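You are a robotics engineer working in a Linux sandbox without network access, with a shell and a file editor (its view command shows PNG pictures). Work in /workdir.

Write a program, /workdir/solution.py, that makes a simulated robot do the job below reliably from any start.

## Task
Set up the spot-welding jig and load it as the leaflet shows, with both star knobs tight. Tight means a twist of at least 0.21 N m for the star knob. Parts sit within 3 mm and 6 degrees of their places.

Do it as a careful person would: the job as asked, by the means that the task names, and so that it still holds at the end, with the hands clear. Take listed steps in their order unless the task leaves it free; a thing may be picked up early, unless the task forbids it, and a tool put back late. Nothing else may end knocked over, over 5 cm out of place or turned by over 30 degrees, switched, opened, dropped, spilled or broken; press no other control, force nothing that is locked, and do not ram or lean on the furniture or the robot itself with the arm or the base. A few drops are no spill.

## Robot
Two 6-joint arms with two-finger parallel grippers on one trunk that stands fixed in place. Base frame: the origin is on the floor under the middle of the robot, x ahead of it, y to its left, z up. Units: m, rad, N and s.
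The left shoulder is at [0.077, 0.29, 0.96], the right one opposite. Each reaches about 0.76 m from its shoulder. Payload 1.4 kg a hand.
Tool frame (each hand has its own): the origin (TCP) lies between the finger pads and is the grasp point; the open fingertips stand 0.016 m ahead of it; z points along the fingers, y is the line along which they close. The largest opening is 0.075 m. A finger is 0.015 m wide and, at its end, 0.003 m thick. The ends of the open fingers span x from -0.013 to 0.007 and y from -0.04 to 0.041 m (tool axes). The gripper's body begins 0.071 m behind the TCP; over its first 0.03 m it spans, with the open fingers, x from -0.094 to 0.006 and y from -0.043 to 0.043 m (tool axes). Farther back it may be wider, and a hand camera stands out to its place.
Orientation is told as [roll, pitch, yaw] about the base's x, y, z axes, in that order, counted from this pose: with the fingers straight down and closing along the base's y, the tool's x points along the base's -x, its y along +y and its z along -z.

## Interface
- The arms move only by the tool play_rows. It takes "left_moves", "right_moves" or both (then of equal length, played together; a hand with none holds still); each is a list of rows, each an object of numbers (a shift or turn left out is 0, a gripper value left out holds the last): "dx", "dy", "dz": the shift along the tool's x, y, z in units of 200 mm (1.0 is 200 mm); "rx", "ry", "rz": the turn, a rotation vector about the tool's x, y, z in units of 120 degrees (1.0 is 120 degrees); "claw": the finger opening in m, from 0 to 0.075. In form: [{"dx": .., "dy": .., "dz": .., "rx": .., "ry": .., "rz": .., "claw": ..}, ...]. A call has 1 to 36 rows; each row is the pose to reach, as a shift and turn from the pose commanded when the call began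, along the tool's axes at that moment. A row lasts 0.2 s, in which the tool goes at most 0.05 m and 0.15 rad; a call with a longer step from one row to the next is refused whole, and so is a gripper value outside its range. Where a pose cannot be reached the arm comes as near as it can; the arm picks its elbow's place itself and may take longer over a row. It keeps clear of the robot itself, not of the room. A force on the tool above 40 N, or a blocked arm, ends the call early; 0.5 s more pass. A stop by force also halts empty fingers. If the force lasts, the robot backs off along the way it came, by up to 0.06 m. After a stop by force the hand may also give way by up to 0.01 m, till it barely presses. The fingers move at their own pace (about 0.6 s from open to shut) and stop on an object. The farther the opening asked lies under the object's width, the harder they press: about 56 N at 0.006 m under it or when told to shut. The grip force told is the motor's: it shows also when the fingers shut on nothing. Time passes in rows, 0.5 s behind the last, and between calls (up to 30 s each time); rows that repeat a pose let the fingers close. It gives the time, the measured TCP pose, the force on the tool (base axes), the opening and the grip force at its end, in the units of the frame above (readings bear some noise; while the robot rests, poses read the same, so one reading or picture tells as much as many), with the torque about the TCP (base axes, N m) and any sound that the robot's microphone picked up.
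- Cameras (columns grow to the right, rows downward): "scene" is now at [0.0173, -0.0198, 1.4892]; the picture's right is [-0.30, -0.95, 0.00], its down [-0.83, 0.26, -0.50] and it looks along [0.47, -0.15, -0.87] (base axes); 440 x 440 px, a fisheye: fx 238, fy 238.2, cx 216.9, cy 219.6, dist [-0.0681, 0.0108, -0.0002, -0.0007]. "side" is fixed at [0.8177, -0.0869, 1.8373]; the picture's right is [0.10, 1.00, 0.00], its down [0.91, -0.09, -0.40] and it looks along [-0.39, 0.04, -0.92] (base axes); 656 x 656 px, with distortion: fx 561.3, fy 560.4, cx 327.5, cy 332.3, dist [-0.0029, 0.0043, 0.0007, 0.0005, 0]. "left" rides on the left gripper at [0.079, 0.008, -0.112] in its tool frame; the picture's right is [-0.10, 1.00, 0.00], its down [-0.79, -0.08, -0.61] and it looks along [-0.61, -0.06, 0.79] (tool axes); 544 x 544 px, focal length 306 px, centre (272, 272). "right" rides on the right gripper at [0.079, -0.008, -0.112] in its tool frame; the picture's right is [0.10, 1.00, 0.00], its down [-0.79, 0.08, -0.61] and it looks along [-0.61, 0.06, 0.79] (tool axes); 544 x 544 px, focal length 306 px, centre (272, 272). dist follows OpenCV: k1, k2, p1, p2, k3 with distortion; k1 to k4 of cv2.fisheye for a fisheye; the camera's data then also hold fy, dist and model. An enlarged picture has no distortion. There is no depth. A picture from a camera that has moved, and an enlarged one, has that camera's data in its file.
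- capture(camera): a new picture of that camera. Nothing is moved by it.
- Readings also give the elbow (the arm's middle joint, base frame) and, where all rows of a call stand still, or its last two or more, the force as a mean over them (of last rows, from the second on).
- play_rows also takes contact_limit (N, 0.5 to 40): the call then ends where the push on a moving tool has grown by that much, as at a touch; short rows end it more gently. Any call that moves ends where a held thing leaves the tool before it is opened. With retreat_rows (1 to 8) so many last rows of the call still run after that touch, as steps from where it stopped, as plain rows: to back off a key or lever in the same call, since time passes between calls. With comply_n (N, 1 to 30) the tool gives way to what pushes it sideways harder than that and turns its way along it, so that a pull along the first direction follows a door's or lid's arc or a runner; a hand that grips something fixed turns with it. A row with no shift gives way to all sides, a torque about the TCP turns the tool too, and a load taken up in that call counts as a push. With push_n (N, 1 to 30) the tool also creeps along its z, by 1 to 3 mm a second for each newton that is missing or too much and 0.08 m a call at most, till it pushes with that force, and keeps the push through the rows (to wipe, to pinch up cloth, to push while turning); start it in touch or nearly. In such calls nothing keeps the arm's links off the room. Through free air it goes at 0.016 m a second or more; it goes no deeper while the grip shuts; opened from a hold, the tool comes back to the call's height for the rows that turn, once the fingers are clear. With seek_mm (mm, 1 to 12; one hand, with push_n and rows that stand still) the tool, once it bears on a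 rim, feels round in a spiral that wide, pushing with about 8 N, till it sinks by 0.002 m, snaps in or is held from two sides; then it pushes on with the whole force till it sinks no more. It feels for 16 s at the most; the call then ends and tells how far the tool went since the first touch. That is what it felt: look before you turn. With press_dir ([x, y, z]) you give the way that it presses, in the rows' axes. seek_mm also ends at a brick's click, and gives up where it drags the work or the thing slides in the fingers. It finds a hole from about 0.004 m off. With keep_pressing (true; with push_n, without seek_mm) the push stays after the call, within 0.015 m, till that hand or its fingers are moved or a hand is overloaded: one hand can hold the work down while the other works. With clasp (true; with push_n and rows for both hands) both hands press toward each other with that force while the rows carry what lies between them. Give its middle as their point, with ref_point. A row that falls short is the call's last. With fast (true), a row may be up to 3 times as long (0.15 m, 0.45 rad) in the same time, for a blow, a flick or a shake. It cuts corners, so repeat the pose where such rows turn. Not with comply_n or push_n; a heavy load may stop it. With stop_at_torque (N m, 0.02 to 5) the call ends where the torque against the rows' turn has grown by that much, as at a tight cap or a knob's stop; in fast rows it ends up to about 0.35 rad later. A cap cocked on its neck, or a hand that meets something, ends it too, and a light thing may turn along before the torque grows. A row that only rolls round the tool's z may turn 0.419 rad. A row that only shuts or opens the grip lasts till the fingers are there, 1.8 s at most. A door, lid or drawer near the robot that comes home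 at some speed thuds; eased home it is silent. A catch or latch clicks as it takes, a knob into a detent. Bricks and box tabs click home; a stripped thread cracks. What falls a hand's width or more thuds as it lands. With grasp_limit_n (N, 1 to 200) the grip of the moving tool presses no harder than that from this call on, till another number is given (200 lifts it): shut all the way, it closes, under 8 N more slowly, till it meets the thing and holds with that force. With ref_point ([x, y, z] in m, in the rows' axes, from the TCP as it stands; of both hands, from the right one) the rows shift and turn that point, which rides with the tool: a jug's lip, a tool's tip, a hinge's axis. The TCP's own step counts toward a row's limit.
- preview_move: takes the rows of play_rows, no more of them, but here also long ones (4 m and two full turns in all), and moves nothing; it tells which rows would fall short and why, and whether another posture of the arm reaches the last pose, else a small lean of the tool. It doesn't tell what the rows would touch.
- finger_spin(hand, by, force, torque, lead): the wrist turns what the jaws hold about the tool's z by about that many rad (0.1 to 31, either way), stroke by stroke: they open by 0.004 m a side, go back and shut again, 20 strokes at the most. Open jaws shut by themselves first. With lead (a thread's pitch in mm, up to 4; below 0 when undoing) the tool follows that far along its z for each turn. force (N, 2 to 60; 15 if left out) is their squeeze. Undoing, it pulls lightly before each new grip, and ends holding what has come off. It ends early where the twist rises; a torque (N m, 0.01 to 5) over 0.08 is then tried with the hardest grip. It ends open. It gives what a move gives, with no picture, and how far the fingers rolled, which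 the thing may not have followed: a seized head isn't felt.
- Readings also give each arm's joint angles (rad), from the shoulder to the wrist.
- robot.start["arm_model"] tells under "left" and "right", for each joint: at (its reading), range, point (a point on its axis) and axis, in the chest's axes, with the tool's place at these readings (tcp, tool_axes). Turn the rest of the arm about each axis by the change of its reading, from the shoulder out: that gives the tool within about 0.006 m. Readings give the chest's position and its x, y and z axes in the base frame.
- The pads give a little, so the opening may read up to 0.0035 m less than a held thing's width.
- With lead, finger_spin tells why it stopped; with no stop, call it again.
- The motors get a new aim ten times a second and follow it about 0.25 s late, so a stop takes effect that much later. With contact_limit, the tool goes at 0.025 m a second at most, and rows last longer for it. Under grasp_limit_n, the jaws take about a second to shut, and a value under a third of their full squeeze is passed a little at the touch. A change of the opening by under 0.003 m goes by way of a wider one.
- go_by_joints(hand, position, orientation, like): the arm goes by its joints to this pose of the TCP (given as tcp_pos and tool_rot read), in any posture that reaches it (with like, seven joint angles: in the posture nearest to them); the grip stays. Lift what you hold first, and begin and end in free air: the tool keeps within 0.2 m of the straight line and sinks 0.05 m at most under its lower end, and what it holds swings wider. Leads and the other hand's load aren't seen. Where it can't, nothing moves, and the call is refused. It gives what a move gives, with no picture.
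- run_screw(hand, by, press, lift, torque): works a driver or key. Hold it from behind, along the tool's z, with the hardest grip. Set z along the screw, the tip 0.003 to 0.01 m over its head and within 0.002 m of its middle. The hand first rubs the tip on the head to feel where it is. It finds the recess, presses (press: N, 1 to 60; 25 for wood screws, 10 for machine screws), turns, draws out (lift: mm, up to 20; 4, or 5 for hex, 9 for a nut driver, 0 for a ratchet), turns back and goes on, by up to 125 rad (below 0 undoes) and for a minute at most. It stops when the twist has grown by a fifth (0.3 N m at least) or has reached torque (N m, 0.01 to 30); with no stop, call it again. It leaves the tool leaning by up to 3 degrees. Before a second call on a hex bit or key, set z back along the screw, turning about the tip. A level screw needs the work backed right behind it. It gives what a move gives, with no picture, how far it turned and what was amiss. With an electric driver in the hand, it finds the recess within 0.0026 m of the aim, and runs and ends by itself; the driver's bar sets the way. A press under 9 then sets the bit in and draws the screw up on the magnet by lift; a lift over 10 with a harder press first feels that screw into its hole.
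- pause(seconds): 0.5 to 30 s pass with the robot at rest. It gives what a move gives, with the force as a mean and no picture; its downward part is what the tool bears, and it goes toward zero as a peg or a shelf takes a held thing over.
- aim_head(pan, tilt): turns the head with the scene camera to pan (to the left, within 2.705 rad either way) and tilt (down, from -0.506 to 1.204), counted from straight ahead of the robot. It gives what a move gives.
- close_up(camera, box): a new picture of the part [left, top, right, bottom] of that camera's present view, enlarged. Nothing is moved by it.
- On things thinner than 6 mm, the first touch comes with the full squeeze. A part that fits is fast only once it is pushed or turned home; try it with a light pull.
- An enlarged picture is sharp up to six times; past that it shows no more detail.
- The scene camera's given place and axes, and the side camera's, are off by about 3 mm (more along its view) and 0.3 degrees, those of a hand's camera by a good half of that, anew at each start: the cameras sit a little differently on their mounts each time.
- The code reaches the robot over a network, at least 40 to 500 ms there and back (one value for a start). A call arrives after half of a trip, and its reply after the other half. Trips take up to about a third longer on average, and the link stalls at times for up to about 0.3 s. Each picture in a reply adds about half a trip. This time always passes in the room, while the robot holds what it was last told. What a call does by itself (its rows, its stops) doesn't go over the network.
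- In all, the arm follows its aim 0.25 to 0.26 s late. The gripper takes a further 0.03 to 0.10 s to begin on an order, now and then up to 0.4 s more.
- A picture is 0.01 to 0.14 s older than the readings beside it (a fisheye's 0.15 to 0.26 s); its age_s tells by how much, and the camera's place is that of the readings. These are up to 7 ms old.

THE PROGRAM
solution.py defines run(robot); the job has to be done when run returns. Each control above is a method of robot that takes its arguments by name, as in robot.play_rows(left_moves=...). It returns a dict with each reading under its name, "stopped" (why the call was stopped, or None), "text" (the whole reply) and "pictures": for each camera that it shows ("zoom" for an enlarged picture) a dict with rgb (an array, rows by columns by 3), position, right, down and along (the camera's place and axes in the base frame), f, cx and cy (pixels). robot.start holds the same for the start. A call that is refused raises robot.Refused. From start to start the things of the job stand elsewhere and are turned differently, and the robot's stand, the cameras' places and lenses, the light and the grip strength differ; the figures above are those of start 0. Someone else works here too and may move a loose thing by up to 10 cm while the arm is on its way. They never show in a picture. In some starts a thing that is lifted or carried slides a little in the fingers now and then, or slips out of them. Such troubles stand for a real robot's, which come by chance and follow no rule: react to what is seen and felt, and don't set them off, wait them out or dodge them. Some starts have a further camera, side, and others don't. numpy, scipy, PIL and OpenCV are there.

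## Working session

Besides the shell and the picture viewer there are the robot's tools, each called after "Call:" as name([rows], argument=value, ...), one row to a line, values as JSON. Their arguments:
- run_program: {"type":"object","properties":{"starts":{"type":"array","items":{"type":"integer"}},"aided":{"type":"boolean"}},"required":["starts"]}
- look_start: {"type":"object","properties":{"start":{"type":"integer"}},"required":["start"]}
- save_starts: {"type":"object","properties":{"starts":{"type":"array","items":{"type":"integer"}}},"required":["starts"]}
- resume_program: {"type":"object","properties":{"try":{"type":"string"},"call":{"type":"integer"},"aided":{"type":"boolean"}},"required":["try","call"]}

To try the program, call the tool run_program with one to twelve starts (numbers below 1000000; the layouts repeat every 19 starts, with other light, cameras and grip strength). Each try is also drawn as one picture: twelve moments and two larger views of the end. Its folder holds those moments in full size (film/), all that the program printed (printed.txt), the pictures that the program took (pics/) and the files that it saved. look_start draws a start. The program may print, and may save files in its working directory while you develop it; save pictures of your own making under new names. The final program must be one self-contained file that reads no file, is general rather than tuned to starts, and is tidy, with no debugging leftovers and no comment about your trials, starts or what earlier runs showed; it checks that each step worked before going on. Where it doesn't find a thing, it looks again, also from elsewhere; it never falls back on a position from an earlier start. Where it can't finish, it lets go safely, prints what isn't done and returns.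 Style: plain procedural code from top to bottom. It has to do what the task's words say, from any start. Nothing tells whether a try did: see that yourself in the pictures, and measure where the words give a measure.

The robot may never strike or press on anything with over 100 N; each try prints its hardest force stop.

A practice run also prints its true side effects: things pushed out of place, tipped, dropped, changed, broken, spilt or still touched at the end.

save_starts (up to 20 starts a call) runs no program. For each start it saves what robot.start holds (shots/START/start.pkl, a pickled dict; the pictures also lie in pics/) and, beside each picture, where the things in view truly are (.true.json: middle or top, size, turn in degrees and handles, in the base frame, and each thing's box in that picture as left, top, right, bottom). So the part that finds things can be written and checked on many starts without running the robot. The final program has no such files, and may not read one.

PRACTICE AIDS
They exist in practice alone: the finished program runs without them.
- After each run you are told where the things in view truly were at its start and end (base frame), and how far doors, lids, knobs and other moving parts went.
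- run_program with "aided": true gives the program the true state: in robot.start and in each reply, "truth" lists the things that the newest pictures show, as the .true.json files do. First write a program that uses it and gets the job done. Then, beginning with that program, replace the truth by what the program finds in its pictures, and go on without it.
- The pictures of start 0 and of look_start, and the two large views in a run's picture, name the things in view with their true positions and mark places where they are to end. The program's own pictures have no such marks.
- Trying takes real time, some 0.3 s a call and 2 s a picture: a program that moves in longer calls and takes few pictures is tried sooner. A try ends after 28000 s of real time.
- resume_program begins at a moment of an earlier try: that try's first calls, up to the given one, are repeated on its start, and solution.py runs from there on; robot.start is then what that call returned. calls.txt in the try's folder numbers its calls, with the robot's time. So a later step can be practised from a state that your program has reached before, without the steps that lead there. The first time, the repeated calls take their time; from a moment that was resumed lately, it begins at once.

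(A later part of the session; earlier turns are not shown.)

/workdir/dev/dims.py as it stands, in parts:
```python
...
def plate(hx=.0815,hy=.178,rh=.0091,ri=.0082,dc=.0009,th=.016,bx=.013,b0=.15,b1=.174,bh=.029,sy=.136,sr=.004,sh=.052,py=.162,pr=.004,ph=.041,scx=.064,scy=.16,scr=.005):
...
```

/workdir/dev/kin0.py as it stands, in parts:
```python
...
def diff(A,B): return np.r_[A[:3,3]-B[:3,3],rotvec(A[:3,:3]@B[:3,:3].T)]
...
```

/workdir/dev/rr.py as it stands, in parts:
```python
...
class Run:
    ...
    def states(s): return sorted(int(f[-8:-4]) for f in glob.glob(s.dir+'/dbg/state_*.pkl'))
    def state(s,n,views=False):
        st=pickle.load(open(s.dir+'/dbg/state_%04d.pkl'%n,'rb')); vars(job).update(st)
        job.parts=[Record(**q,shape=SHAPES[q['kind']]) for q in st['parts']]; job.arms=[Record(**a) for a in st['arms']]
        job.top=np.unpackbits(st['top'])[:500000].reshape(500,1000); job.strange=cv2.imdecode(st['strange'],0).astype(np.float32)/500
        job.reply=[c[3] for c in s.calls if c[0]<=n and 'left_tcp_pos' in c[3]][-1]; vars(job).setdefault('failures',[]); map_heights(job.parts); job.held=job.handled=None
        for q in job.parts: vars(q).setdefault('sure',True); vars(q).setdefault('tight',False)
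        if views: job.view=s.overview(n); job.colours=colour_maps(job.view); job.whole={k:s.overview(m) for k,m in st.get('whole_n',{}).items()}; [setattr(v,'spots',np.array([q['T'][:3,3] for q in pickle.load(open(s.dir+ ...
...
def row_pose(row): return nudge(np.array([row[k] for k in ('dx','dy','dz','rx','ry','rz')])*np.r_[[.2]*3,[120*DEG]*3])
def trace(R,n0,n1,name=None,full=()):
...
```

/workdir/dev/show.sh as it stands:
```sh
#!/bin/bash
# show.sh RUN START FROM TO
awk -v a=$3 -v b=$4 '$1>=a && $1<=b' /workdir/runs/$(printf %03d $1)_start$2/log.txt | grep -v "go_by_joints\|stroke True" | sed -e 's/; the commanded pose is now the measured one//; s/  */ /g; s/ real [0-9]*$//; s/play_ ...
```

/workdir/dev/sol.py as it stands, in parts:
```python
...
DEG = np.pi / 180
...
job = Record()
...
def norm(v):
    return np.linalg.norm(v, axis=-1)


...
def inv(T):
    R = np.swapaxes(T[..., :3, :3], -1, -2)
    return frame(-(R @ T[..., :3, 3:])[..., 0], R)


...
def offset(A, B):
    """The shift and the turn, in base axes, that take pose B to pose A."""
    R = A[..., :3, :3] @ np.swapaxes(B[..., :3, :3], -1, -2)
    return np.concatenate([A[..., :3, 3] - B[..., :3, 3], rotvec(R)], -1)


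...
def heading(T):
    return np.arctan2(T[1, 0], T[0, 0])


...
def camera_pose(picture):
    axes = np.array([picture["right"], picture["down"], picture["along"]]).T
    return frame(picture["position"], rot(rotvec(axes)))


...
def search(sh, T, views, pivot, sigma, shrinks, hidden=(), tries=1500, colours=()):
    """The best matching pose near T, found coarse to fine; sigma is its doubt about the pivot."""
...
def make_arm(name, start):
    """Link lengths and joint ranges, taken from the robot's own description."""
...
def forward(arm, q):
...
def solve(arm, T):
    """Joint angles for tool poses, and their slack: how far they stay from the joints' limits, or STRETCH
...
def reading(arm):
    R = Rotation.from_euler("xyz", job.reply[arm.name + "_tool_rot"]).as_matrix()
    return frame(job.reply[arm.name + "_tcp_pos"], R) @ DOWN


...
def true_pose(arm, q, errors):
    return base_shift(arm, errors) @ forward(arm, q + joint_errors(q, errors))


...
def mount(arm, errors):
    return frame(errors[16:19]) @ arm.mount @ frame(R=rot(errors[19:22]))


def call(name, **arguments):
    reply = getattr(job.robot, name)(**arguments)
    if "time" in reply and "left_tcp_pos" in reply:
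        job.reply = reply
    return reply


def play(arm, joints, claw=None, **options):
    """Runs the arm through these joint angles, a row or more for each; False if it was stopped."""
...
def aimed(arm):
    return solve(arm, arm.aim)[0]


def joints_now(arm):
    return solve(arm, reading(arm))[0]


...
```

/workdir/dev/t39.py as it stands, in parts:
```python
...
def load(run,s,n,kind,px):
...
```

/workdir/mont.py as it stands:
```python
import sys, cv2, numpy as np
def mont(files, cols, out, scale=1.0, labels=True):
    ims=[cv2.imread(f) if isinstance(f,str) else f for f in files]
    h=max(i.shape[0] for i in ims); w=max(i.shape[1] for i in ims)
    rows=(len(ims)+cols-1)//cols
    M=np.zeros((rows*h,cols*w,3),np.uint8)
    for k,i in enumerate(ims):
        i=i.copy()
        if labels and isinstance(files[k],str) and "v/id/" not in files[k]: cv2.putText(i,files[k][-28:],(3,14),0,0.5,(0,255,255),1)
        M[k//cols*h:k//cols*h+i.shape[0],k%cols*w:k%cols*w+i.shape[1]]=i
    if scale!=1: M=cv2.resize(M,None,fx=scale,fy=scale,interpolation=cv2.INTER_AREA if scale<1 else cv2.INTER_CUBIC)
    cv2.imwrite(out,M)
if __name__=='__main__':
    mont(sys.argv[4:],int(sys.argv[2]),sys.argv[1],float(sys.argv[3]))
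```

```bash
cd /workdir && ls runs/021_start59/dbg | awk -F_ '$1>=275 && $1<=420' | grep jpg | tr '\n' ' '; d=runs/021_start59/dbg; python3 mont.py v/a.png 3 0.5 $d/0278_*look.jpg $d/0292_*ident.jpg $d/0312_*ident.jpg $d/0360_*look.jpg $d/0395_*look.jpg $d/0418_*look.jpg; cat /tmp/r60.txt; cd dev; python3 - <<'EOF'
from rr import *
R=Run(21,59)
for n in (275,278,287,292,297,298,300,307,360,395,418):
    r=R.by[n][3]
    print(n,R.by[n][1],[(t['name'],t['centre'],t['yaw']) for t in r.get('truth',[]) if 'channel' in t['name'] or 'U' in t['name']][:3])
R.state(275)
print([ (p.kind,p.T[:3,3].round(4),round(heading(p.T)/DEG)) for p in job.parts if p.kind=='channel'], job.plate[:3,3])
for a in job.arms: print(a.name,len(a.sightings),(a.errors*1000).round(1))
trace(R,275,281); trace(R,296,302,full=(297,))
EOF
```

```text
0275_074_survey.jpg 0278_075_look.jpg 0287_076_survey.jpg 0292_077_ident.jpg 0296_078_survey.jpg 0307_079_survey.jpg 0312_080_ident.jpg 0316_081_survey.jpg 0319_082_look.jpg 0321_083_look.jpg 0323_084_look.jpg 0325_085_look.jpg 0335_086_survey.jpg 0340_087_ident.jpg 0344_088_survey.jpg 0348_089_survey.jpg 0353_090_ident.jpg 0357_091_survey.jpg 0360_092_look.jpg 0369_093_survey.jpg 0375_094_ident.jpg 0379_095_survey.jpg 0383_096_survey.jpg 0388_097_ident.jpg 0392_098_survey.jpg 0395_099_look.jpg 0404_100_survey.jpg 0409_101_ident.jpg 0413_102_survey.jpg 0416_103_look.jpg 0418_104_look.jpg rss at import 108
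1 aim_head cpu 0.0 rss 109 peak 109
8 close_up cpu 1.4 rss 206 peak 315
12 play_rows cpu 5.8 rss 340 peak 342
275 close_up [('steel channel', [0.459, 0.25, 0.799], -90.0), ('steel channel', [0.613, -0.108, 0.751], -139.0)]
278 capture [('steel channel', [0.459, 0.25, 0.799], -90.0), ('steel channel', [0.613, -0.108, 0.751], -139.0)]
287 close_up [('steel channel', [0.459, 0.25, 0.799], -90.0), ('steel channel', [0.613, -0.108, 0.751], -139.0)]
292 play_rows [('steel channel', [0.459, 0.25, 0.799], -90.0), ('steel channel', [0.613, -0.108, 0.751], -139.0)]
297 play_rows [('steel channel', [0.459, 0.25, 0.799], -90.0), ('steel channel', [0.613, -0.108, 0.751], -139.0)]
298 play_rows [('steel channel', [0.459, 0.25, 0.799], -90.0), ('steel channel', [0.613, -0.108, 0.751], -139.0)]
300 play_rows [('steel channel', [0.459, 0.25, 0.799], -90.0), ('steel channel', [0.613, -0.108, 0.751], -139.0)]
307 close_up [('steel channel', [0.459, 0.25, 0.799], -90.0), ('steel channel', [0.613, -0.108, 0.751], -139.0)]
360 capture [('steel channel', [0.459, 0.25, 0.799], -90.0), ('steel channel', [0.613, -0.108, 0.751], -139.0)]
395 capture [('steel channel', [0.459, 0.25, 0.799], -90.0), ('steel channel', [0.613, -0.108, 0.751], -139.0)]
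418 capture [('steel channel', [0.459, 0.25, 0.799], -90.0), ('steel channel', [0.613, -0.108, 0.751], -139.0)]
[('channel', array([ 0.61, -0.12,  0.74]), 131), ('channel', array([0.45, 0.24, 0.79]), 0)] [0.45 0.19 0.76]
left 15 [ -1.1  10.7  16.   74.1  -2.8 -20.4   4.9   0.2  10.2  -7.5  15.5  -6.7  -3.8  -8.  -19.2  -0.    0.1  -0.   -0.6  -5.9  -0.8  -0.5]
right 5 [ -4.8   8.6   4.1 -85.8  13.7 -33.6  12.9   0.7  16.4  -2.3 -27.4  -7.1  -4.2 -10.2 -25.6  -0.    0.9   0.7   0.3   2.    2.4   1.3]
276 36 aim [ 541. -387.  950.] miss [-4.12 -0.69  5.45  0.22  0.38 -0.44] F [7.3, -0.9, 2.6] slack 0.06 gap 18.4 [] 
277 15 aim [ 590. -128.  806.] miss [ 4.41  1.15 10.73  1.08 -1.68 -0.31] F [-9.0, -4.4, -0.4] slack 0.13 gap 18.4 [] 
279 2 aim [ 594. -127.  818.] miss [-0.5  -1.8  -4.7  -0.12  0.49 -0.13] F [7.6, 3.8, -0.3] slack 0.14 gap 18.4 [] 
280 4 aim [ 594. -127.  818.] miss [-1.5  -0.9  -5.5  -0.19  0.58 -0.09] F [3.7, 1.0, -0.5] slack 0.14 gap 18.4 [] 
281 9 aim [ 594. -127.  864.] miss [ -3.    -0.88 -12.32  -0.43   1.08  -0.14] F [0.7, 0.2, -1.1] slack 0.09 gap 18.4 [] 
    [  84 -528 1008] [  88 -534 1026] [  93 -539 1045] [  96 -542 1065] [ 100 -544 1085] [ 103 -544 1105] [ 105 -542 1125] [ 105 -542 1125] [ 124 -559 1122] [ 142 -564 1104] [ 163 -568 1088] [ 187 -571 1089] [ 211 -573 1090] [ 236 -573 1091] [ 261 -572 1092] [ 287 -570 1094] [ 310 -563 1091] [ 330 -552 1086] [ 349 -540 1080] [ 367 -527 1074] [ 384 -513 1067] [ 400 -498 1060] [ 414 -482 1053] [ 428 -465 1046] [ 440 -447 1039] [ 441 -427 1018] [ 477 -416  999] [ 499 -399  980] [ 519 -380  961] [ 548 -362  942] [ 574 -341  923] [ 583 -317  902] [ 594 -293  881] [ 602 -269  861] [ 608 -244  841] [ 610 -219  834]
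297 36 aim [ 610. -219.  834.] miss [-14.01  -1.49 -20.64  -0.16   4.18   0.12] F [3.3, 1.1, -1.2] slack 0.00 gap 18.4 [] stopped in row 36 (right hand): the arm was blocked; the commanded pose is now the measured one
298 1 aim [ 597. -221.  811.] miss [ 4.3   0.6   1.2   0.16 -1.06 -0.1 ] F [2.8, 0.0, -1.0] slack 0.00 gap 18.4 [] stopped in row 1 (right hand): the arm was blocked; the commanded pose is now the measured one
299 4 aim [ 601. -220.  813.] miss [-0.4  -0.2  -1.   -0.07  0.09  0.09] F [2.2, -0.1, 0.2] slack 0.00 gap 18.4 [] 
300 9 aim [ 585. -224.  852.] miss [-0.15  0.78  4.19 -0.13 -0.8   0.13] F [-8.1, -1.5, -1.5] slack 0.02 gap 18.4 [] 
302 36 aim [  95. -539. 1061.] miss [ 0.61  2.79 -2.57  0.55 -0.28 -0.03] F [0.9, 1.6, 0.1] slack 0.04 gap 18.4 [] 
```

View /workdir/v/a.png

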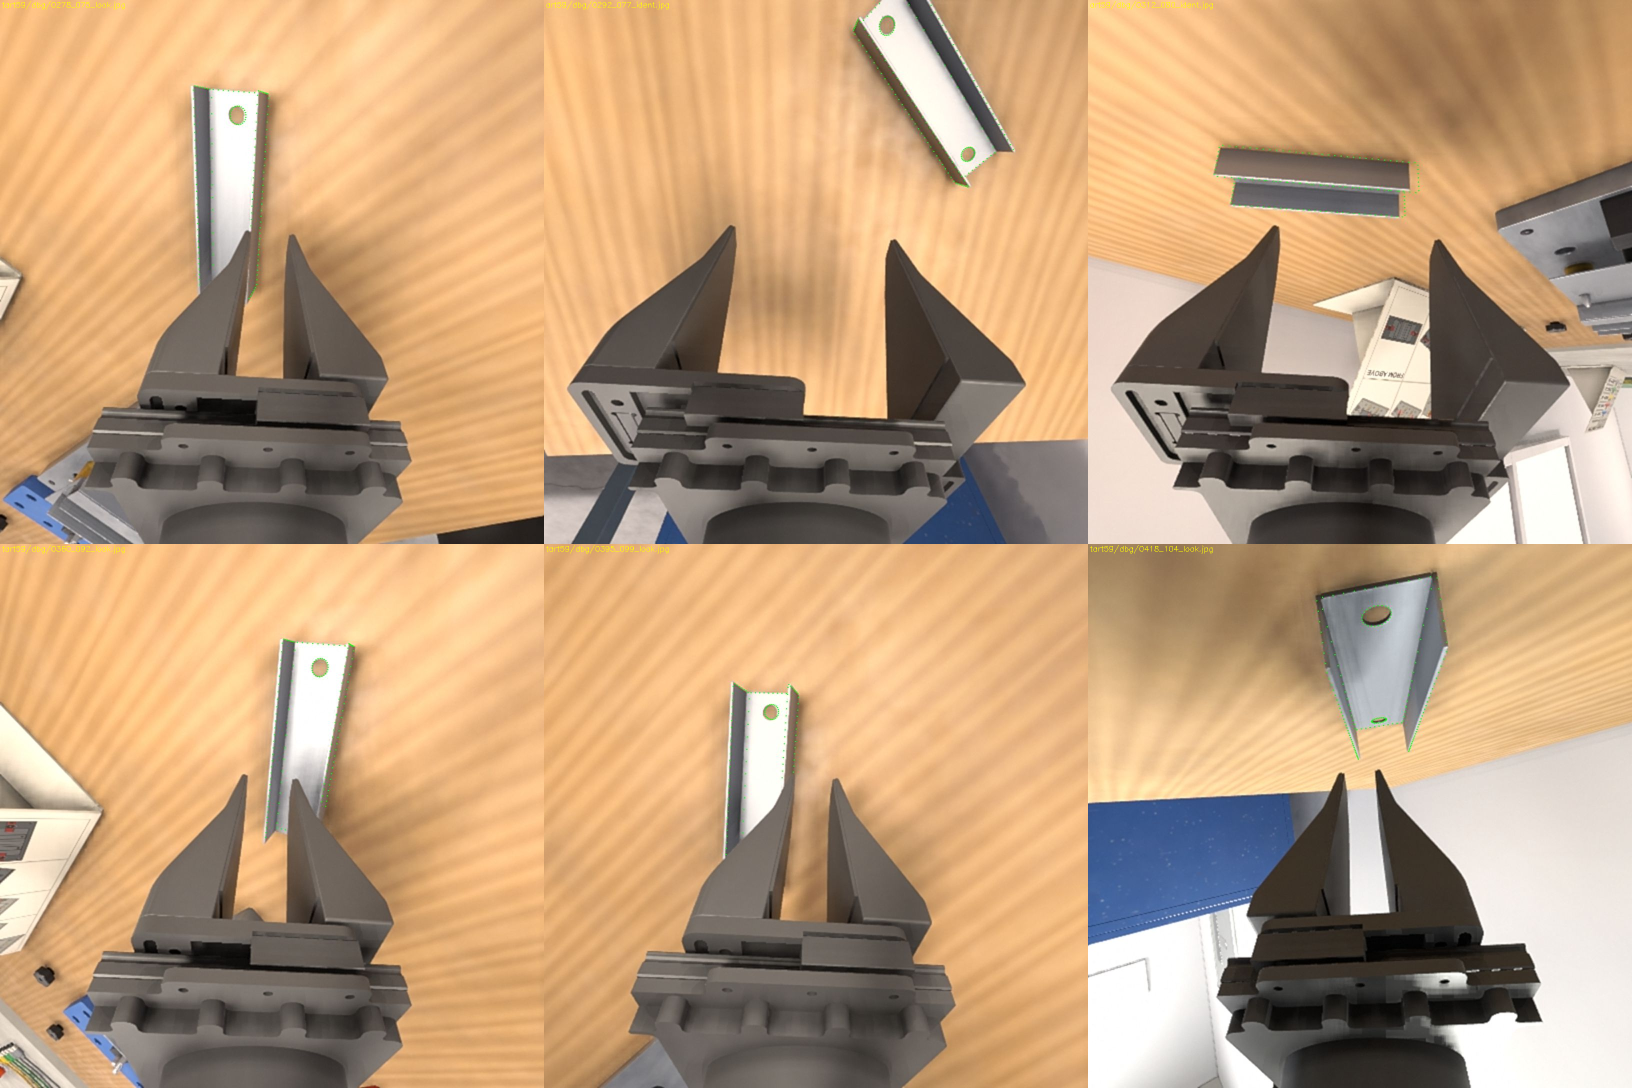

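```bash
cd /workdir && cat /tmp/r60.txt; bash dev/show.sh 21 59 0 60 170 | head -30; cd dev; cat > t43.py <<'EOF'
from rr import *
import re
def resid(arm,errors=None):
    q,cams,w=(np.array(c) for c in zip(*arm.sightings)); e=arm.errors if errors is None else errors
    d=offset(true_pose(arm,q,e)@mount(arm,e)@inv(arm.mount),cams@inv(arm.mount)); return q,d*np.r_[[1000]*3,[57.3]*3],norm((w@d[...,None])[...,0])
if __name__=='__main__':
  R=Run(21,59); R.state(275)
  for a in job.arms[1:]:
    q,d,w=resid(a)
    for i in range(len(q)): print(q[i].round(2),d[i].round(1),w[i].round(1),'slack %.2f'%solve(a,forward(a,q[i]))[1])
  for f in sorted(glob.glob('/workdir/runs/02[01]_start*/calls.pkl')+glob.glob('/workdir/runs/019_start*/calls.pkl')):
    run,s=map(int,re.findall(r'(\d+)_start(\d+)',f)[0]); R=Run(run,s); R.state(R.states()[-1])
    print(run,s,job.plate[:2,3].round(3),*[(len(a.sightings),(a.errors[10:15]*1000).round().astype(int).tolist()) for a in job.arms])
EOF
python3 t43.py
```

```text
rss at import 108
1 aim_head cpu 0.0 rss 109 peak 109
8 close_up cpu 1.4 rss 206 peak 315
12 play_rows cpu 5.8 rss 340 peak 342
115 play_rows cpu 1.1 rss 358 peak 361
11 survey lack [] 
13 jig left [ 5.7 -0.6 3. -1.3 -4.3 1.3] share 0.93 n 968
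15 jig left [ 0.5 4.2 1.1 1.2 -0. 0.1] share 0.96 n 919
18 jig left [ 0.9 -0. 0.5 -0.2 -0.2 -0.2] share 0.94 n 644
20 jig left [ 1. 1.4 1.7 0.2 -0.1 -0.1] share 0.93 n 972
22 jig left [-0.3 -0.5 0.9 -0.2 0.2 -0. ] share 0.96 n 636
27 jig right [17.3 -7.7 1.5 -3.8 2.7 1.4] share 0.86 n 1001
29 jig right [-0.6 1.3 -6. -0.2 0.7 0.2] share 0.93 n 862
31 jig right [-3. -0.6 -1.6 -0.1 0.5 0.4] share 0.92 n 675
33 jig right [-0.8 0.5 -1.3 -0.2 0.1 0.1] share 0.92 n 978
35 jig right [-1.4 1.1 0.1 -0. 0.1 0.3] share 0.86 n 791
41 survey lack [] 
41 HOP gold left [0.33 0.38 0.78] yaw45 p0 s0 -> left [0.4 0.24 0.78] yaw60 p0 s0 seat cost 0.3 w 25
43 look gold [ 0.1 1.2 -1.3 -0. 0.1 -0. ] share 0.94 n 145 slack 0.81
45 fingers 0 -> 23.9 49.9
46 rise True sag [0. 0. 0. 0. 0. 0.]
47 inhand [-0.4 0.2 0.6 -0.3 0.2 0. ] share 0.91 n 110
49 settle [ 1.1 -0.5 -0.6 -0.3 -0.2 0.1] sag [-1. -1. -0. 4. 3. 0.]
50 inhand [ 0. 0.1 0.1 -0.1 0.2 -0. ] share 0.90 n 110
50 jig left [ 0. 1.4 -1.3 0. 0. 0.2] share 0.85 n 509
54 settle [ 0.1 0.4 1. -0.1 -0.2 -0. ] sag [ 0. 2. -5. 7. -2. -1.]
55 home [ 0.3 -0.5 -0.8 -0.3 0. 0. ] F [-0.9, -0.1, 2.5]
57 fingers 38 -> 37.9 0.0
59 look gold [ 0.1 -0.2 -0.8 -0.2 0. 0. ] share 0.91 n 139 slack 0.75
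59 RESULT True 
[ 0.91  0.77  1.09  0.89 -0.3  -0.59] [ 0.4 -0.2  0.2  0.1 -0.  -0.1] 1.6 slack 0.23
[0.39 0.49 1.61 0.91 0.77 1.27] [ 0.6 -0.7  0.4 -0.   0.1 -0.1] 2.2 slack 0.58
[ 0.42  0.48  1.59  1.16  0.5  -1.57] [ 0.1  0.4  0.1 -0.   0.1  0. ] 1.1 slack 0.37
[0.58 0.17 2.02 0.35 0.02 0.03] [-0.2  0.1 -0.4  0.  -0.   0. ] 0.9 slack 0.96
[0.83 0.67 1.1  1.41 0.19 1.42] [-0.7  0.3  0.1 -0.1 -0.   0.2] 2.3 slack 0.13
19 38 [ 0.46 -0.1 ] (14, [8, -2, 1, 3, -13]) (15, [3, -5, 1, -6, -13])
19 42 [0.46 0.05] (17, [20, -5, -5, 2, -11]) (10, [18, -4, -6, -3, -15])
19 48 [0.45 0.2 ] (20, [-7, -1, 0, 2, -27]) (5, [-1, -1, -4, -1, -4])
19 49 [ 0.46 -0.  ] (13, [-19, 3, -1, 7, -1]) (8, [-4, -3, -3, -5, -5])
19 52 [ 0.51 -0.15] (11, [-5, 1, -3, 4, -17]) (16, [-1, -1, -4, -2, -5])
19 53 [ 0.46 -0.19] (8, [3, 8, -2, 7, -12]) (21, [7, 10, -3, -3, -28])
19 54 [ 0.46 -0.1 ] (8, [10, 4, 1, 2, -13]) (7, [-22, 3, 1, 3, -3])
19 55 [0.56 0.  ] (15, [19, 3, 2, 9, -7]) (16, [-6, 0, 4, -2, -13])
20 39 [0.46 0.2 ] (21, [2, -1, -11, 0, -10]) (5, [-1, -1, -11, -4, -13])
20 40 [0.46 0.2 ] (22, [24, -2, -1, -8, -19]) (5, [-20, -2, -4, -9, -27])
20 41 [0.46 0.  ] (16, [7, 5, -5, -1, -12]) (10, [18, 1, -8, -3, -8])
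20 44 [0.51 0.15] (43, [13, 0, -4, -2, -15]) (6, [-10, 3, -3, -4, -9])
20 46 [0.46 0.1 ] (15, [-6, -4, 1, 5, -21]) (9, [-1, -1, 0, -4, -19])
20 47 [0.46 0.1 ] (16, [5, 1, 2, 3, -18]) (12, [-9, 2, 4, -4, -22])
20 51 [0.46 0.2 ] (24, [10, -3, -7, 2, -11]) (6, [-1, 1, -6, -1, -7])
20 57 [ 0.46 -0.1 ] (23, [7, 3, 1, -1, -14]) (21, [7, 1, -1, -8, -13])
21 59 [0.45 0.19] (22, [16, -6, -5, -8, -22]) (5, [-27, -7, -4, -10, -26])
21 60 [ 0.46 -0.  ] (19, [10, 3, 1, 2, -10]) (10, [20, 0, 0, -2, -4])
21 61 [0.46 0.06] (19, [22, 2, -4, 0, -11]) (10, [20, 2, -6, -4, -18])
21 62 [0.46 0.1 ] (19, [16, -4, -7, 6, -16]) (10, [-3, 2, -6, -3, -15])
21 63 [0.51 0.14] (22, [8, -5, -3, -2, -11]) (6, [-11, -6, 1, -5, -10])
21 64 [0.45 0.2 ] (21, [-15, -2, 1, 0, -13]) (6, [-1, -4, 0, -3, -9])
21 65 [0.46 0.1 ] (17, [-1, 5, -1, 4, -21]) (10, [1, 7, -1, -4, -21])
21 66 [0.46 0.1 ] (18, [9, 2, 0, 2, -22]) (9, [-5, 1, 0, -6, -16])
21 67 [0.46 0.2 ] (21, [2, -5, -3, 3, -28]) (6, [12, -5, -9, -2, -5])
```

```bash
cd /workdir/dev && cat /tmp/r60.txt | tail -3; cat > t44.py <<'EOF'
import glob,re,numpy as np
rows=[]
for f in sorted(glob.glob('/workdir/runs/0[12][0189]_start*/log.txt')):
    run=re.findall(r'(\d+)_start(\d+)',f)[0]
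    if int(run[0])<18: continue
    hop=None
    for l in open(f):
        m=re.search(r'HOP (\w+) (\w+) \[(.*?)\] (yaw\S+ p\S+ s\S+)',l)
        if m: hop=m; continue
        m=re.search(r'^\s*(\d+).*look (\w+) \[(.*?)\] share (\S+) n (\d+) slack (\S+)',l)
        if m and hop:
            d=np.array(m[3].split(),float); rows.append((np.linalg.norm(d[:3]),run,m[1],hop[1],hop[2],hop[3],hop[4],d[:3],m[4],m[6])); hop=None
rows.sort(key=lambda r:-r[0]); print(len(rows),np.percentile([r[0] for r in rows],[50,75,90,95,99]))
for r in rows[:28]: print('%.1f'%r[0],*r[1:])
EOF
python3 t44.py
```

```text
12 play_rows cpu 5.8 rss 340 peak 342
115 play_rows cpu 1.1 rss 358 peak 361
329 play_rows cpu 7.2 rss 341 peak 364
685 [ 1.61554944  2.34093998  3.44644679  5.36841032 21.419346  ]
33.0 ('021', '59') 395 channel right  0.6  -0.13  0.76 yaw131 p-31 s-14 [22.5 18.1 16. ] 0.77 0.19
30.3 ('021', '61') 417 strap right 0.33 0.14 0.76 yaw148 p10 s0 [-12.1 -21.7 -17.3] 0.80 0.09
29.0 ('021', '63') 342 channel right  0.61 -0.12  0.77 yaw-27 p27 s13 [25.3  7.1 12.3] 0.71 0.15
28.6 ('021', '59') 278 channel right  0.59 -0.13  0.76 yaw131 p-10 s-14 [23.3 11.9 11.6] 0.91 0.14
27.7 ('020', '44') 438 black left 0.63 0.23 0.76 yaw-105 p9 s15 [-19.7   0.9 -19.5] 0.89 0.07
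26.0 ('021', '59') 360 channel right  0.62 -0.11  0.76 yaw130 p-10 s-23 [22.8 12.3  2.1] 0.95 0.15
23.4 ('018', '36') 296 channel right  0.68 -0.24  0.77 yaw3 p44 s13 [16.1  0.9 16.9] 0.82 0.16
21.0 ('021', '61') 438 strap right 0.29 0.16 0.76 yaw149 p11 s1 [ -6.5 -13.7 -14.6] 0.88 0.06
21.0 ('020', '44') 561 channel left  0.59 -0.1   0.76 yaw-27 p44 s0 [ -4.4   6.1 -19.6] 0.86 0.05
16.3 ('020', '41') 506 black left 0.45 0.11 0.81 yaw-136 p-61 s2 [  0.2 -16.1   2.7] 0.77 0.47
15.6 ('020', '40') 667 channel right  0.6  -0.12  0.77 yaw131 p-10 s-14 [12.6  8.1 -4.2] 0.94 0.14
13.5 ('021', '63') 361 channel right  0.58 -0.12  0.77 yaw-26 p26 s6 [12.9  2.9  2.8] 0.78 0.17
12.7 ('020', '47') 860 channel right  0.47 -0.03  0.83 yaw-2 p12 s0 [12.1 -1.1 -3.7] 0.77 0.10
11.8 ('018', '33') 251 copper left 0.35 0.24 0.77 yaw-88 p19 s-6 [  5.4   0.4 -10.5] 0.93 0.65
11.5 ('018', '36') 214 black right  0.67 -0.09  0.78 yaw0 p50 s0 [8.7 3.1 6.8] 0.87 0.12
11.0 ('018', '36') 546 knob left 0.74 0.22 0.77 yaw-3 p51 s2 [ 5.5  1.2 -9.5] 0.84 0.05
11.0 ('020', '39') 670 knob left 0.53 0.54 0.76 yaw-75 p-20 s0 [ 0.7 -0.4 11. ] 0.90 0.08
10.5 ('020', '41') 273 copper left 0.41 0.21 0.77 yaw89 p-31 s-6 [ 5.7  1.  -8.8] 0.97 0.62
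10.3 ('020', '51') 591 strap left 0.48 0.09 0.8  yaw-79 p0 s1 [-8.3  6.1 -0.2] 0.80 0.09
10.3 ('020', '46') 282 copper left 0.46 0.62 0.76 yaw141 p0 s0 [5.  8.9 1.3] 0.95 0.10
10.2 ('020', '47') 760 channel right  0.5  -0.06  0.78 yaw-94 p-14 s-6 [ 2.5  9.8 -0.9] 0.74 0.06
10.1 ('020', '41') 302 copper left 0.41 0.2  0.77 yaw-92 p-6 s6 [ 4.8  8.3 -3.1] 0.81 0.82
9.3 ('020', '51') 460 channel left 0.53 0.07 0.81 yaw-28 p15 s0 [-0.1  9.3 -0.6] 0.66 0.08
8.6 ('020', '41') 560 black left 0.45 0.11 0.82 yaw-136 p-38 s2 [ 6.4 -5.6  1.5] 0.73 0.46
8.6 ('018', '33') 395 channel right  0.65 -0.29  0.77 yaw73 p26 s-17 [ 5.4  4.5 -4.9] 0.97 0.12
8.2 ('020', '41') 488 black left 0.45 0.11 0.82 yaw-137 p-38 s2 [ 6.2 -5.2  1.3] 0.71 0.43
7.5 ('020', '57') 652 knob left 0.38 0.11 0.76 yaw-88 p16 s4 [ 2.   6.9 -2.1] 0.85 0.92
7.1 ('020', '40') 691 channel right  0.59 -0.09  0.77 yaw129 p-10 s-13 [4.6 5.3 0.7] 0.83 0.06
```

```bash
cd /workdir/dev && cat > t45.py <<'EOF'
from rr import *
for run,s,ns in ((21,59,(278,360,395)),(21,61,(417,438)),(21,63,(342,361)),(20,44,(438,561)),(20,40,(667,))):
    R=Run(run,s)
    for n in ns:
        R.state(max(m for m in R.states() if m<n)); nm=R.by[n][2]['camera']; arm=[a for a in job.arms if a.name==nm][0]
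        pic=list(R.by[n][4].values())[0]; r=R.by[n-1][3]; job.reply=r
        cam=camera_pose(pic)@inv(arm.mount)
        rows=R.by[n-1][2].get(nm+'_moves',[])
        print(run,s,n,nm,'age',pic.get('age_s'),'rows',len(rows),'t',R.by[n-2][3].get('time'),r['time'],R.by[n][3].get('time'),'F',r[nm+'_force'],r['stopped'])
        print('   q',joints_now(arm),np.array(r[nm+'_joint angles']),'cam-reading',(offset(cam,reading(arm))*np.r_[[1000]*3,[57.3]*3]).round(1))
        P=np.array([row_pose(w) for w in rows]); print('   last steps mm',(norm(np.diff(P[:,:3,3],axis=0))*1000).round()[-12:])
        print('   ',[l[:150] for l in r['text'].split('\n') if not l.startswith(('left','right','chest','head','time'))])
EOF
python3 t45.py
```

```text
21 59 278 right age 0.05 rows 15 t 698.6 702.4 None F [-9.0, -4.4, -0.4] None
   q [ 0.41  1.09  0.9   0.92 -0.09  1.88] [ 0.41  1.09  0.    0.9   0.93  1.66 -1.89] cam-reading [-1.4 -0.6  0.6  0.1  0.3  0. ]
   last steps mm [33. 33. 32. 26. 26. 26. 26. 25.  0.  0.  0.  0.]
    []
21 59 360 right age 0.028 rows 16 t 970.3 974.2 None F [-8.6, -3.7, 0.6] None
   q [ 0.42  1.09  0.92  0.73 -0.05  1.86] [ 0.42  1.1   0.    0.92  0.74  1.62 -1.86] cam-reading [-2.4 -0.9 -2.1 -0.1  0.5  0. ]
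   last steps mm [33. 32. 26. 26. 25. 25. 24. 25.  0. 15.  0.  0.]
    ['stops so far: 2']
21 59 395 right age 0.046 rows 16 t 1081.0 1084.9 None F [-8.2, -5.3, 1.1] None
   q [ 0.5   1.11  1.    0.73 -0.47  1.83] [ 0.5   1.1   0.    1.    0.73  2.04 -1.83] cam-reading [-1.2 -0.   0.1  0.1  0.1 -0. ]
   last steps mm [32. 32. 32. 26. 26. 26. 26. 26.  0.  0.  0.  0.]
    ['stops so far: 2']
21 61 417 right age 0.094 rows 23 t 1075.9 1081.3 None F [5.0, 8.2, -0.9] None
   q [1.08 1.06 0.9  1.1  0.18 1.49] [ 1.08  1.06  0.    0.91  1.09  1.39 -1.49] cam-reading [ 0.6  1.8  0.2  0.2 -0.1 -0. ]
   last steps mm [25. 25. 25. 25. 26. 28. 26. 30.  0. 17.  0.  0.]
    []
21 61 438 right age 0.097 rows 24 t 1142.5 1148.2 None F [4.0, 8.0, 0.1] None
   q [1.16 1.08 0.83 1.13 0.2  1.41] [ 1.16  1.08  0.    0.83  1.13  1.38 -1.41] cam-reading [ 1.8  2.2  1.1  0.3 -0.1 -0.1]
   last steps mm [25. 25. 25. 26. 26. 30. 28. 27.  0.  0.  0.  0.]
    []
21 63 342 right age 0.112 rows 10 t 850.0 852.6 None F [-10.0, -3.6, 0.6] None
   q [ 0.34  1.06  0.93  0.68 -0.21 -0.84] [0.34 1.06 0.   0.93 0.68 1.78 0.84] cam-reading [ 0.  -0.4  0.1  0.1  0.  -0. ]
   last steps mm [26. 26. 25. 26. 25.  0.  0.  0.  0.]
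    []
21 63 361 right age 0.098 rows 9 t 916.8 919.2 None F [-9.1, -4.1, -0.3] None
   q [ 0.38  1.03  0.96  0.78 -0.29 -0.82] [0.38 1.03 0.   0.96 0.78 1.86 0.82] cam-reading [-0.1 -0.3 -0.  -0.   0.  -0.2]
   last steps mm [26. 25. 26. 25.  0.  0.  0.  0.]
    []
20 44 438 left age 0.095 rows 13 t 972.4 975.5 None F [5.9, -0.6, 0.6] None
   q [-0.14  1.1   0.85  0.91 -0.18 -1.64] [ 0.14  1.1   0.    0.85  0.92  1.39 -1.63] cam-reading [-0.9  0.2  0.4  0.1  0.1 -0.1]
   last steps mm [26. 26. 26. 26. 26. 25. 25. 25.  0.  3.  0.  0.]
    []
20 44 561 left age 0.1 rows 25 t 1271.4 1277.0 None F [7.4, -5.6, 0.2] None
   q [-0.68  1.22  0.77  0.36  0.14  0.19] [0.68 1.22 0.   0.77 0.36 1.71 0.19] cam-reading [-0.6  0.1 -0.1  0.1  0.  -0.1]
   last steps mm [30. 30. 30. 30. 29. 30. 29.  0. 18. 18.  0.  0.]
    []
20 40 667 right age 0.02 rows 15 t 1650.2 1654.0 None F [-9.9, -3.7, 0.3] None
   q [ 0.41  1.09  0.89  0.92 -0.09  1.88] [ 0.41  1.09  0.    0.89  0.93  1.66 -1.89] cam-reading [ 2.   0.1  1.3  0.  -0.2  0.1]
   last steps mm [33. 33. 32. 26. 26. 26. 26. 26.  0.  0.  0.  0.]
    []
```

```bash
cd /workdir/dev && cat > mk46.py <<'EOF'
from rr import *
R=Run(21,59); R.state(275); arm=job.arms[1]
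q0=aimed(arm).tolist()
rows=[R.by[n][2]['right_moves'] for n in (276,277)]
src=open('sol.py').read()+f'''
def run(robot):
    import pickle
    job.robot, job.reply, job.held = robot, robot.start, None
    job.arms = [make_arm(name, robot.start) for name in ("left", "right")]
    arm=job.arms[1]; out=[]
    play(arm,[np.array({q0})]*3)
    for rows in {rows}: r=call("play_rows",right_moves=rows)
    for k in range(6):
        p=call("capture",camera="right")["pictures"]["right"]
        out.append((job.reply["time"],reading(arm),job.reply["right_force"],job.reply["right_joint angles"],p))
        call("pause",seconds=0.5)
    pickle.dump(out,open("out.pkl","wb"))
'''
open('/workdir/solution.py','w').write(src)
EOF
python3 mk46.py
```

```text
(no output)
```

Call:
run_program(starts=[59], aided=true)

```text
start 59: the program ran to its end; ended at 26 s after 15 calls; force stops 0; side effects: none; picture: runs/023_start59/film.png
truly, at the start (base frame, m): locating post middle [0.269, 0.36, 0.768], turned -90.0 degrees; locating post middle [0.382, 0.636, 0.768], turned -178.0 degrees; locating post middle [0.335, 0.383, 0.768], turned 10.0 degrees; locating post middle [0.645, 0.566, 0.768], turned 38.0 degrees; rest post middle [0.306, 0.202, 0.761], turned 44.0 degrees; rest post middle [0.621, 0.38, 0.761], turned 162.0 degrees; backing post middle [0.295, 0.544, 0.761], turned -14.0 degrees; backing post middle [0.289, 0.487, 0.761], turned 63.0 degrees; ribbed panel middle [0.377, -0.132, 0.75], turned -103.0 degrees; steel channel middle [0.615, 0.123, 0.751], turned -162.0 degrees; clamp strap middle [0.317, 0.288, 0.746], turned -82.0 degrees; steel channel middle [0.613, -0.108, 0.751], turned -139.0 degrees; clamp strap middle [0.294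, 0.094, 0.746], turned 98.0 degrees; star knob middle [0.611, 0.489, 0.749], turned -55.0 degrees; star knob middle [0.511, 0.671, 0.749], turned -179.0 degrees; blue post holder middle [0.44, 0.475, 0.749], turned -90.0 degrees
truly, at the end (base frame, m): locating post middle [0.269, 0.36, 0.768], turned -90.0 degrees; locating post middle [0.382, 0.636, 0.768], turned -178.0 degrees; locating post middle [0.335, 0.383, 0.768], turned 10.0 degrees; locating post middle [0.645, 0.566, 0.768], turned 38.0 degrees; rest post middle [0.306, 0.202, 0.761], turned 44.0 degrees; rest post middle [0.621, 0.38, 0.761], turned 162.0 degrees; backing post middle [0.295, 0.544, 0.761], turned -14.0 degrees; backing post middle [0.289, 0.487, 0.761], turned 63.0 degrees; ribbed panel middle [0.377, -0.132, 0.75], turned -103.0 degrees; steel channel middle [0.615, 0.123, 0.751], turned -162.0 degrees; clamp strap middle [0.317, 0.288, 0.746], turned -82.0 degrees; steel channel middle [0.613, -0.108, 0.751], turned -139.0 degrees; clamp strap middle [0.294, 0.094, 0.746], turned 98.0 degrees; star knob middle [0.611, 0.489, 0.749], turned -55.0 degrees; star knob middle [0.511, 0.671, 0.749], turned -179.0 degrees; blue post holder middle [0.44, 0.475, 0.749], turned -90.0 degrees
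```

```bash
cd /workdir/dev && cat > t47.py <<'EOF'
from rr import *
out=pickle.load(open('/workdir/runs/023_start59/out.pkl','rb'))
g=lambda p:cv2.cvtColor(p['rgb'].astype(np.uint8),cv2.COLOR_RGB2GRAY).astype(np.float32)[40:220,150:330]
for t,T,F,q,p in out:
    print(t,(offset(T,out[-1][1])[:3]*1000).round(1),F,q,'age',p['age_s'],'cam',(offset(camera_pose(p),camera_pose(out[-1][4]))*np.r_[[1000]*3,[57.3]*3]).round(1),'pixel shift',np.round(cv2.phaseCorrelate(g(p),g(out[-1][4]),cv2.createHanningWindow((180,180),cv2.CV_32F))[0],1))
EOF
python3 t47.py
```

```text
16.0 [2.1 0.7 3.1] [-9.6, -4.2, -0.1] [0.414, 1.079, 0.0, 0.911, 0.922, 1.658, -1.883] age 0.053 cam [ 0.4 -0.1  3.9  0.3 -0.7 -0. ] pixel shift [37.2 14.8]
17.6 [-0.3 -0.2 -0.1] [-8.6, -4.8, -0.3] [0.414, 1.087, 0.0, 0.902, 0.939, 1.658, -1.883] age 0.055 cam [-0.2 -0.1 -0.1 -0.   0.  -0. ] pixel shift [1.  0.2]
19.2 [-0.2 -0.2 -0.1] [-7.7, -3.4, -0.1] [0.414, 1.087, 0.0, 0.901, 0.939, 1.658, -1.883] age 0.053 cam [-0.2 -0.1  0.  -0.   0.  -0. ] pixel shift [0.8 0.2]
20.8 [-0.1 -0.1 -0.1] [-7.2, -3.9, 0.6] [0.414, 1.087, 0.0, 0.901, 0.939, 1.658, -1.883] age 0.038 cam [-0.1  0.   0.  -0.   0.  -0. ] pixel shift [0.5 0.1]
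22.4 [-0.1 -0.1  0. ] [-7.6, -2.9, -1.0] [0.414, 1.089, 0.0, 0.901, 0.939, 1.658, -1.883] age 0.029 cam [-0.1  0.   0.  -0.   0.  -0. ] pixel shift [0.2 0.1]
23.9 [0. 0. 0.] [-7.9, -2.9, 0.5] [0.414, 1.089, 0.0, 0.899, 0.939, 1.658, -1.883] age 0.031 cam [0. 0. 0. 0. 0. 0.] pixel shift [0. 0.]
```

```bash
cd /workdir && bash dev/show.sh 21 59 484 500 220; echo; bash dev/show.sh 21 63 220 236 220; echo;  bash dev/show.sh 21 65 478 520 220 | grep -v "settle\|fingers\|regrip"; cd dev; python3 - <<'EOF'
from rr import *
for s,a,b in ((59,491,491),(63,227,227),(65,502,502)):
    R=Run(21,s); n0=max(m for m in R.states() if m<a); print(s,n0); trace(R,n0,b)
    print([l for l in R.by[a][3]['text'].split('\n') if 'reach' in l], R.by[a][3]['left_joint angles'],R.by[a][3]['right_joint angles'])
print(job.arms[0].limits)
EOF
```

```text
484 look strap [ 1.8 -0.4 1.3 -0.1 -0. 0.3] share 0.99 n 144 slack 0.29
484 RESULT True 
490 survey lack [] 
490 HOP knob left [0.51 0.66 0.76] yaw91 p34 s0 -> left [0.45 0.33 0.83] yaw15 p34 s0 seat cost 3.1 w 31
491 TEXT left hand out of reach, approached as far as the arm can: row 30 (row 30: the arm can't take that pose from this posture; short by 0.023 m and 0.017 rad)
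493 fingers 44 -> 43.8 0.0
494 RESULT False 
500 survey lack [] kno?1.19

220 look copper [ 0.1 -0.2 -0.1 -0. -0.2 0. ] share 0.94 n 125 slack 0.21
220 RESULT True 
226 survey lack [] 
226 HOP black left [0.65 0.41 0.78] yaw45 p34 s0 -> left [0.5 0.24 0.78] yaw30 p34 s0 seat cost 3.6 w 25
227 TEXT left hand out of reach, approached as far as the arm can: row 34 (row 34: the arm can't take that pose from this posture; short by 0.026 m and 0.017 rad)
229 fingers 38 -> 37.9 0.1
230 RESULT False 
236 survey lack [] bla?1.27

478 survey lack [] 
478 HOP tighten
481 look knob [-0. 0.6 0.1 -0.1 0. 0.6] share 0.92 n 158 slack 0.33
491 survey lack [] 
496 NOTE identify knob [877. 191.] (array([ 0.46, -0.03, 0.82]), 'up', array([ 0.01, -0.02, 1. ])) share 0.99 n 320
500 survey lack [] 
500 HOP tighten
502 TEXT right hand out of reach, approached as far as the arm can: row 1 (row 1: the arm can't take that pose from this posture; short by 0.01 m and 0.017 rad)
512 survey lack [] 
517 NOTE identify knob [877. 191.] (array([ 0.46, -0.03, 0.82]), 'up', array([-0.01, -0.01, 1. ])) share 1.00 n 309
59 490
491 36 aim [506. 658. 806.] miss [-54.47  57.47  42.62  -4.44   4.48  -0.45] F [-1.5, -1.5, 0.7] slack 0.13 gap 43.8 [] 
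["left hand out of reach, approached as far as the arm can: row 30 (row 30: the arm can't take that pose from this posture; short by 0.023 m and 0.017 rad)"] [-0.771, 1.274, 0.0, 0.305, 1.134, 1.995, 0.731] [-1.358, -0.033, 0.0, 1.81, 1.463, 1.606, 0.087]
63 226
227 36 aim [621. 499. 847.] miss [-47.07  55.03  15.37  -1.82   4.05   3.47] F [0.3, -0.3, -1.4] slack 0.00 gap 37.9 [] 
["left hand out of reach, approached as far as the arm can: row 34 (row 34: the arm can't take that pose from this posture; short by 0.026 m and 0.017 rad)"] [-0.428, 1.285, 0.0, 0.25, 1.176, 1.847, 0.469] [-1.422, -0.045, 0.0, 1.841, 1.391, 1.614, 0.079]
65 500
501 36 aim [ 534. -105.  894.] miss [ 0.25 -0.11  6.22  0.49 -0.49  0.26] F [-3.3, -1.5, 1.3] slack 0.00 gap 43.3 [] 
502 8 aim [462. -32. 872.] miss [ 69.   -57.1   20.54   1.31  -2.21  -5.76] F [1.6, 0.4, 0.0] slack 0.15 gap 43.3 [] 
["right hand out of reach, approached as far as the arm can: row 1 (row 1: the arm can't take that pose from this posture; short by 0.01 m and 0.017 rad)"] [-1.459, -0.056, 0.0, 1.819, 1.395, 1.599, 0.033] [0.377, 1.192, 0.0, 0.293, 1.501, 1.635, 0.754]
[[-3.02  2.58]
 [-1.54  2.06]
 [ 0.03  3.05]
 [-1.54  1.54]
 [-1.54  1.54]
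 [-2.06  2.06]]
```

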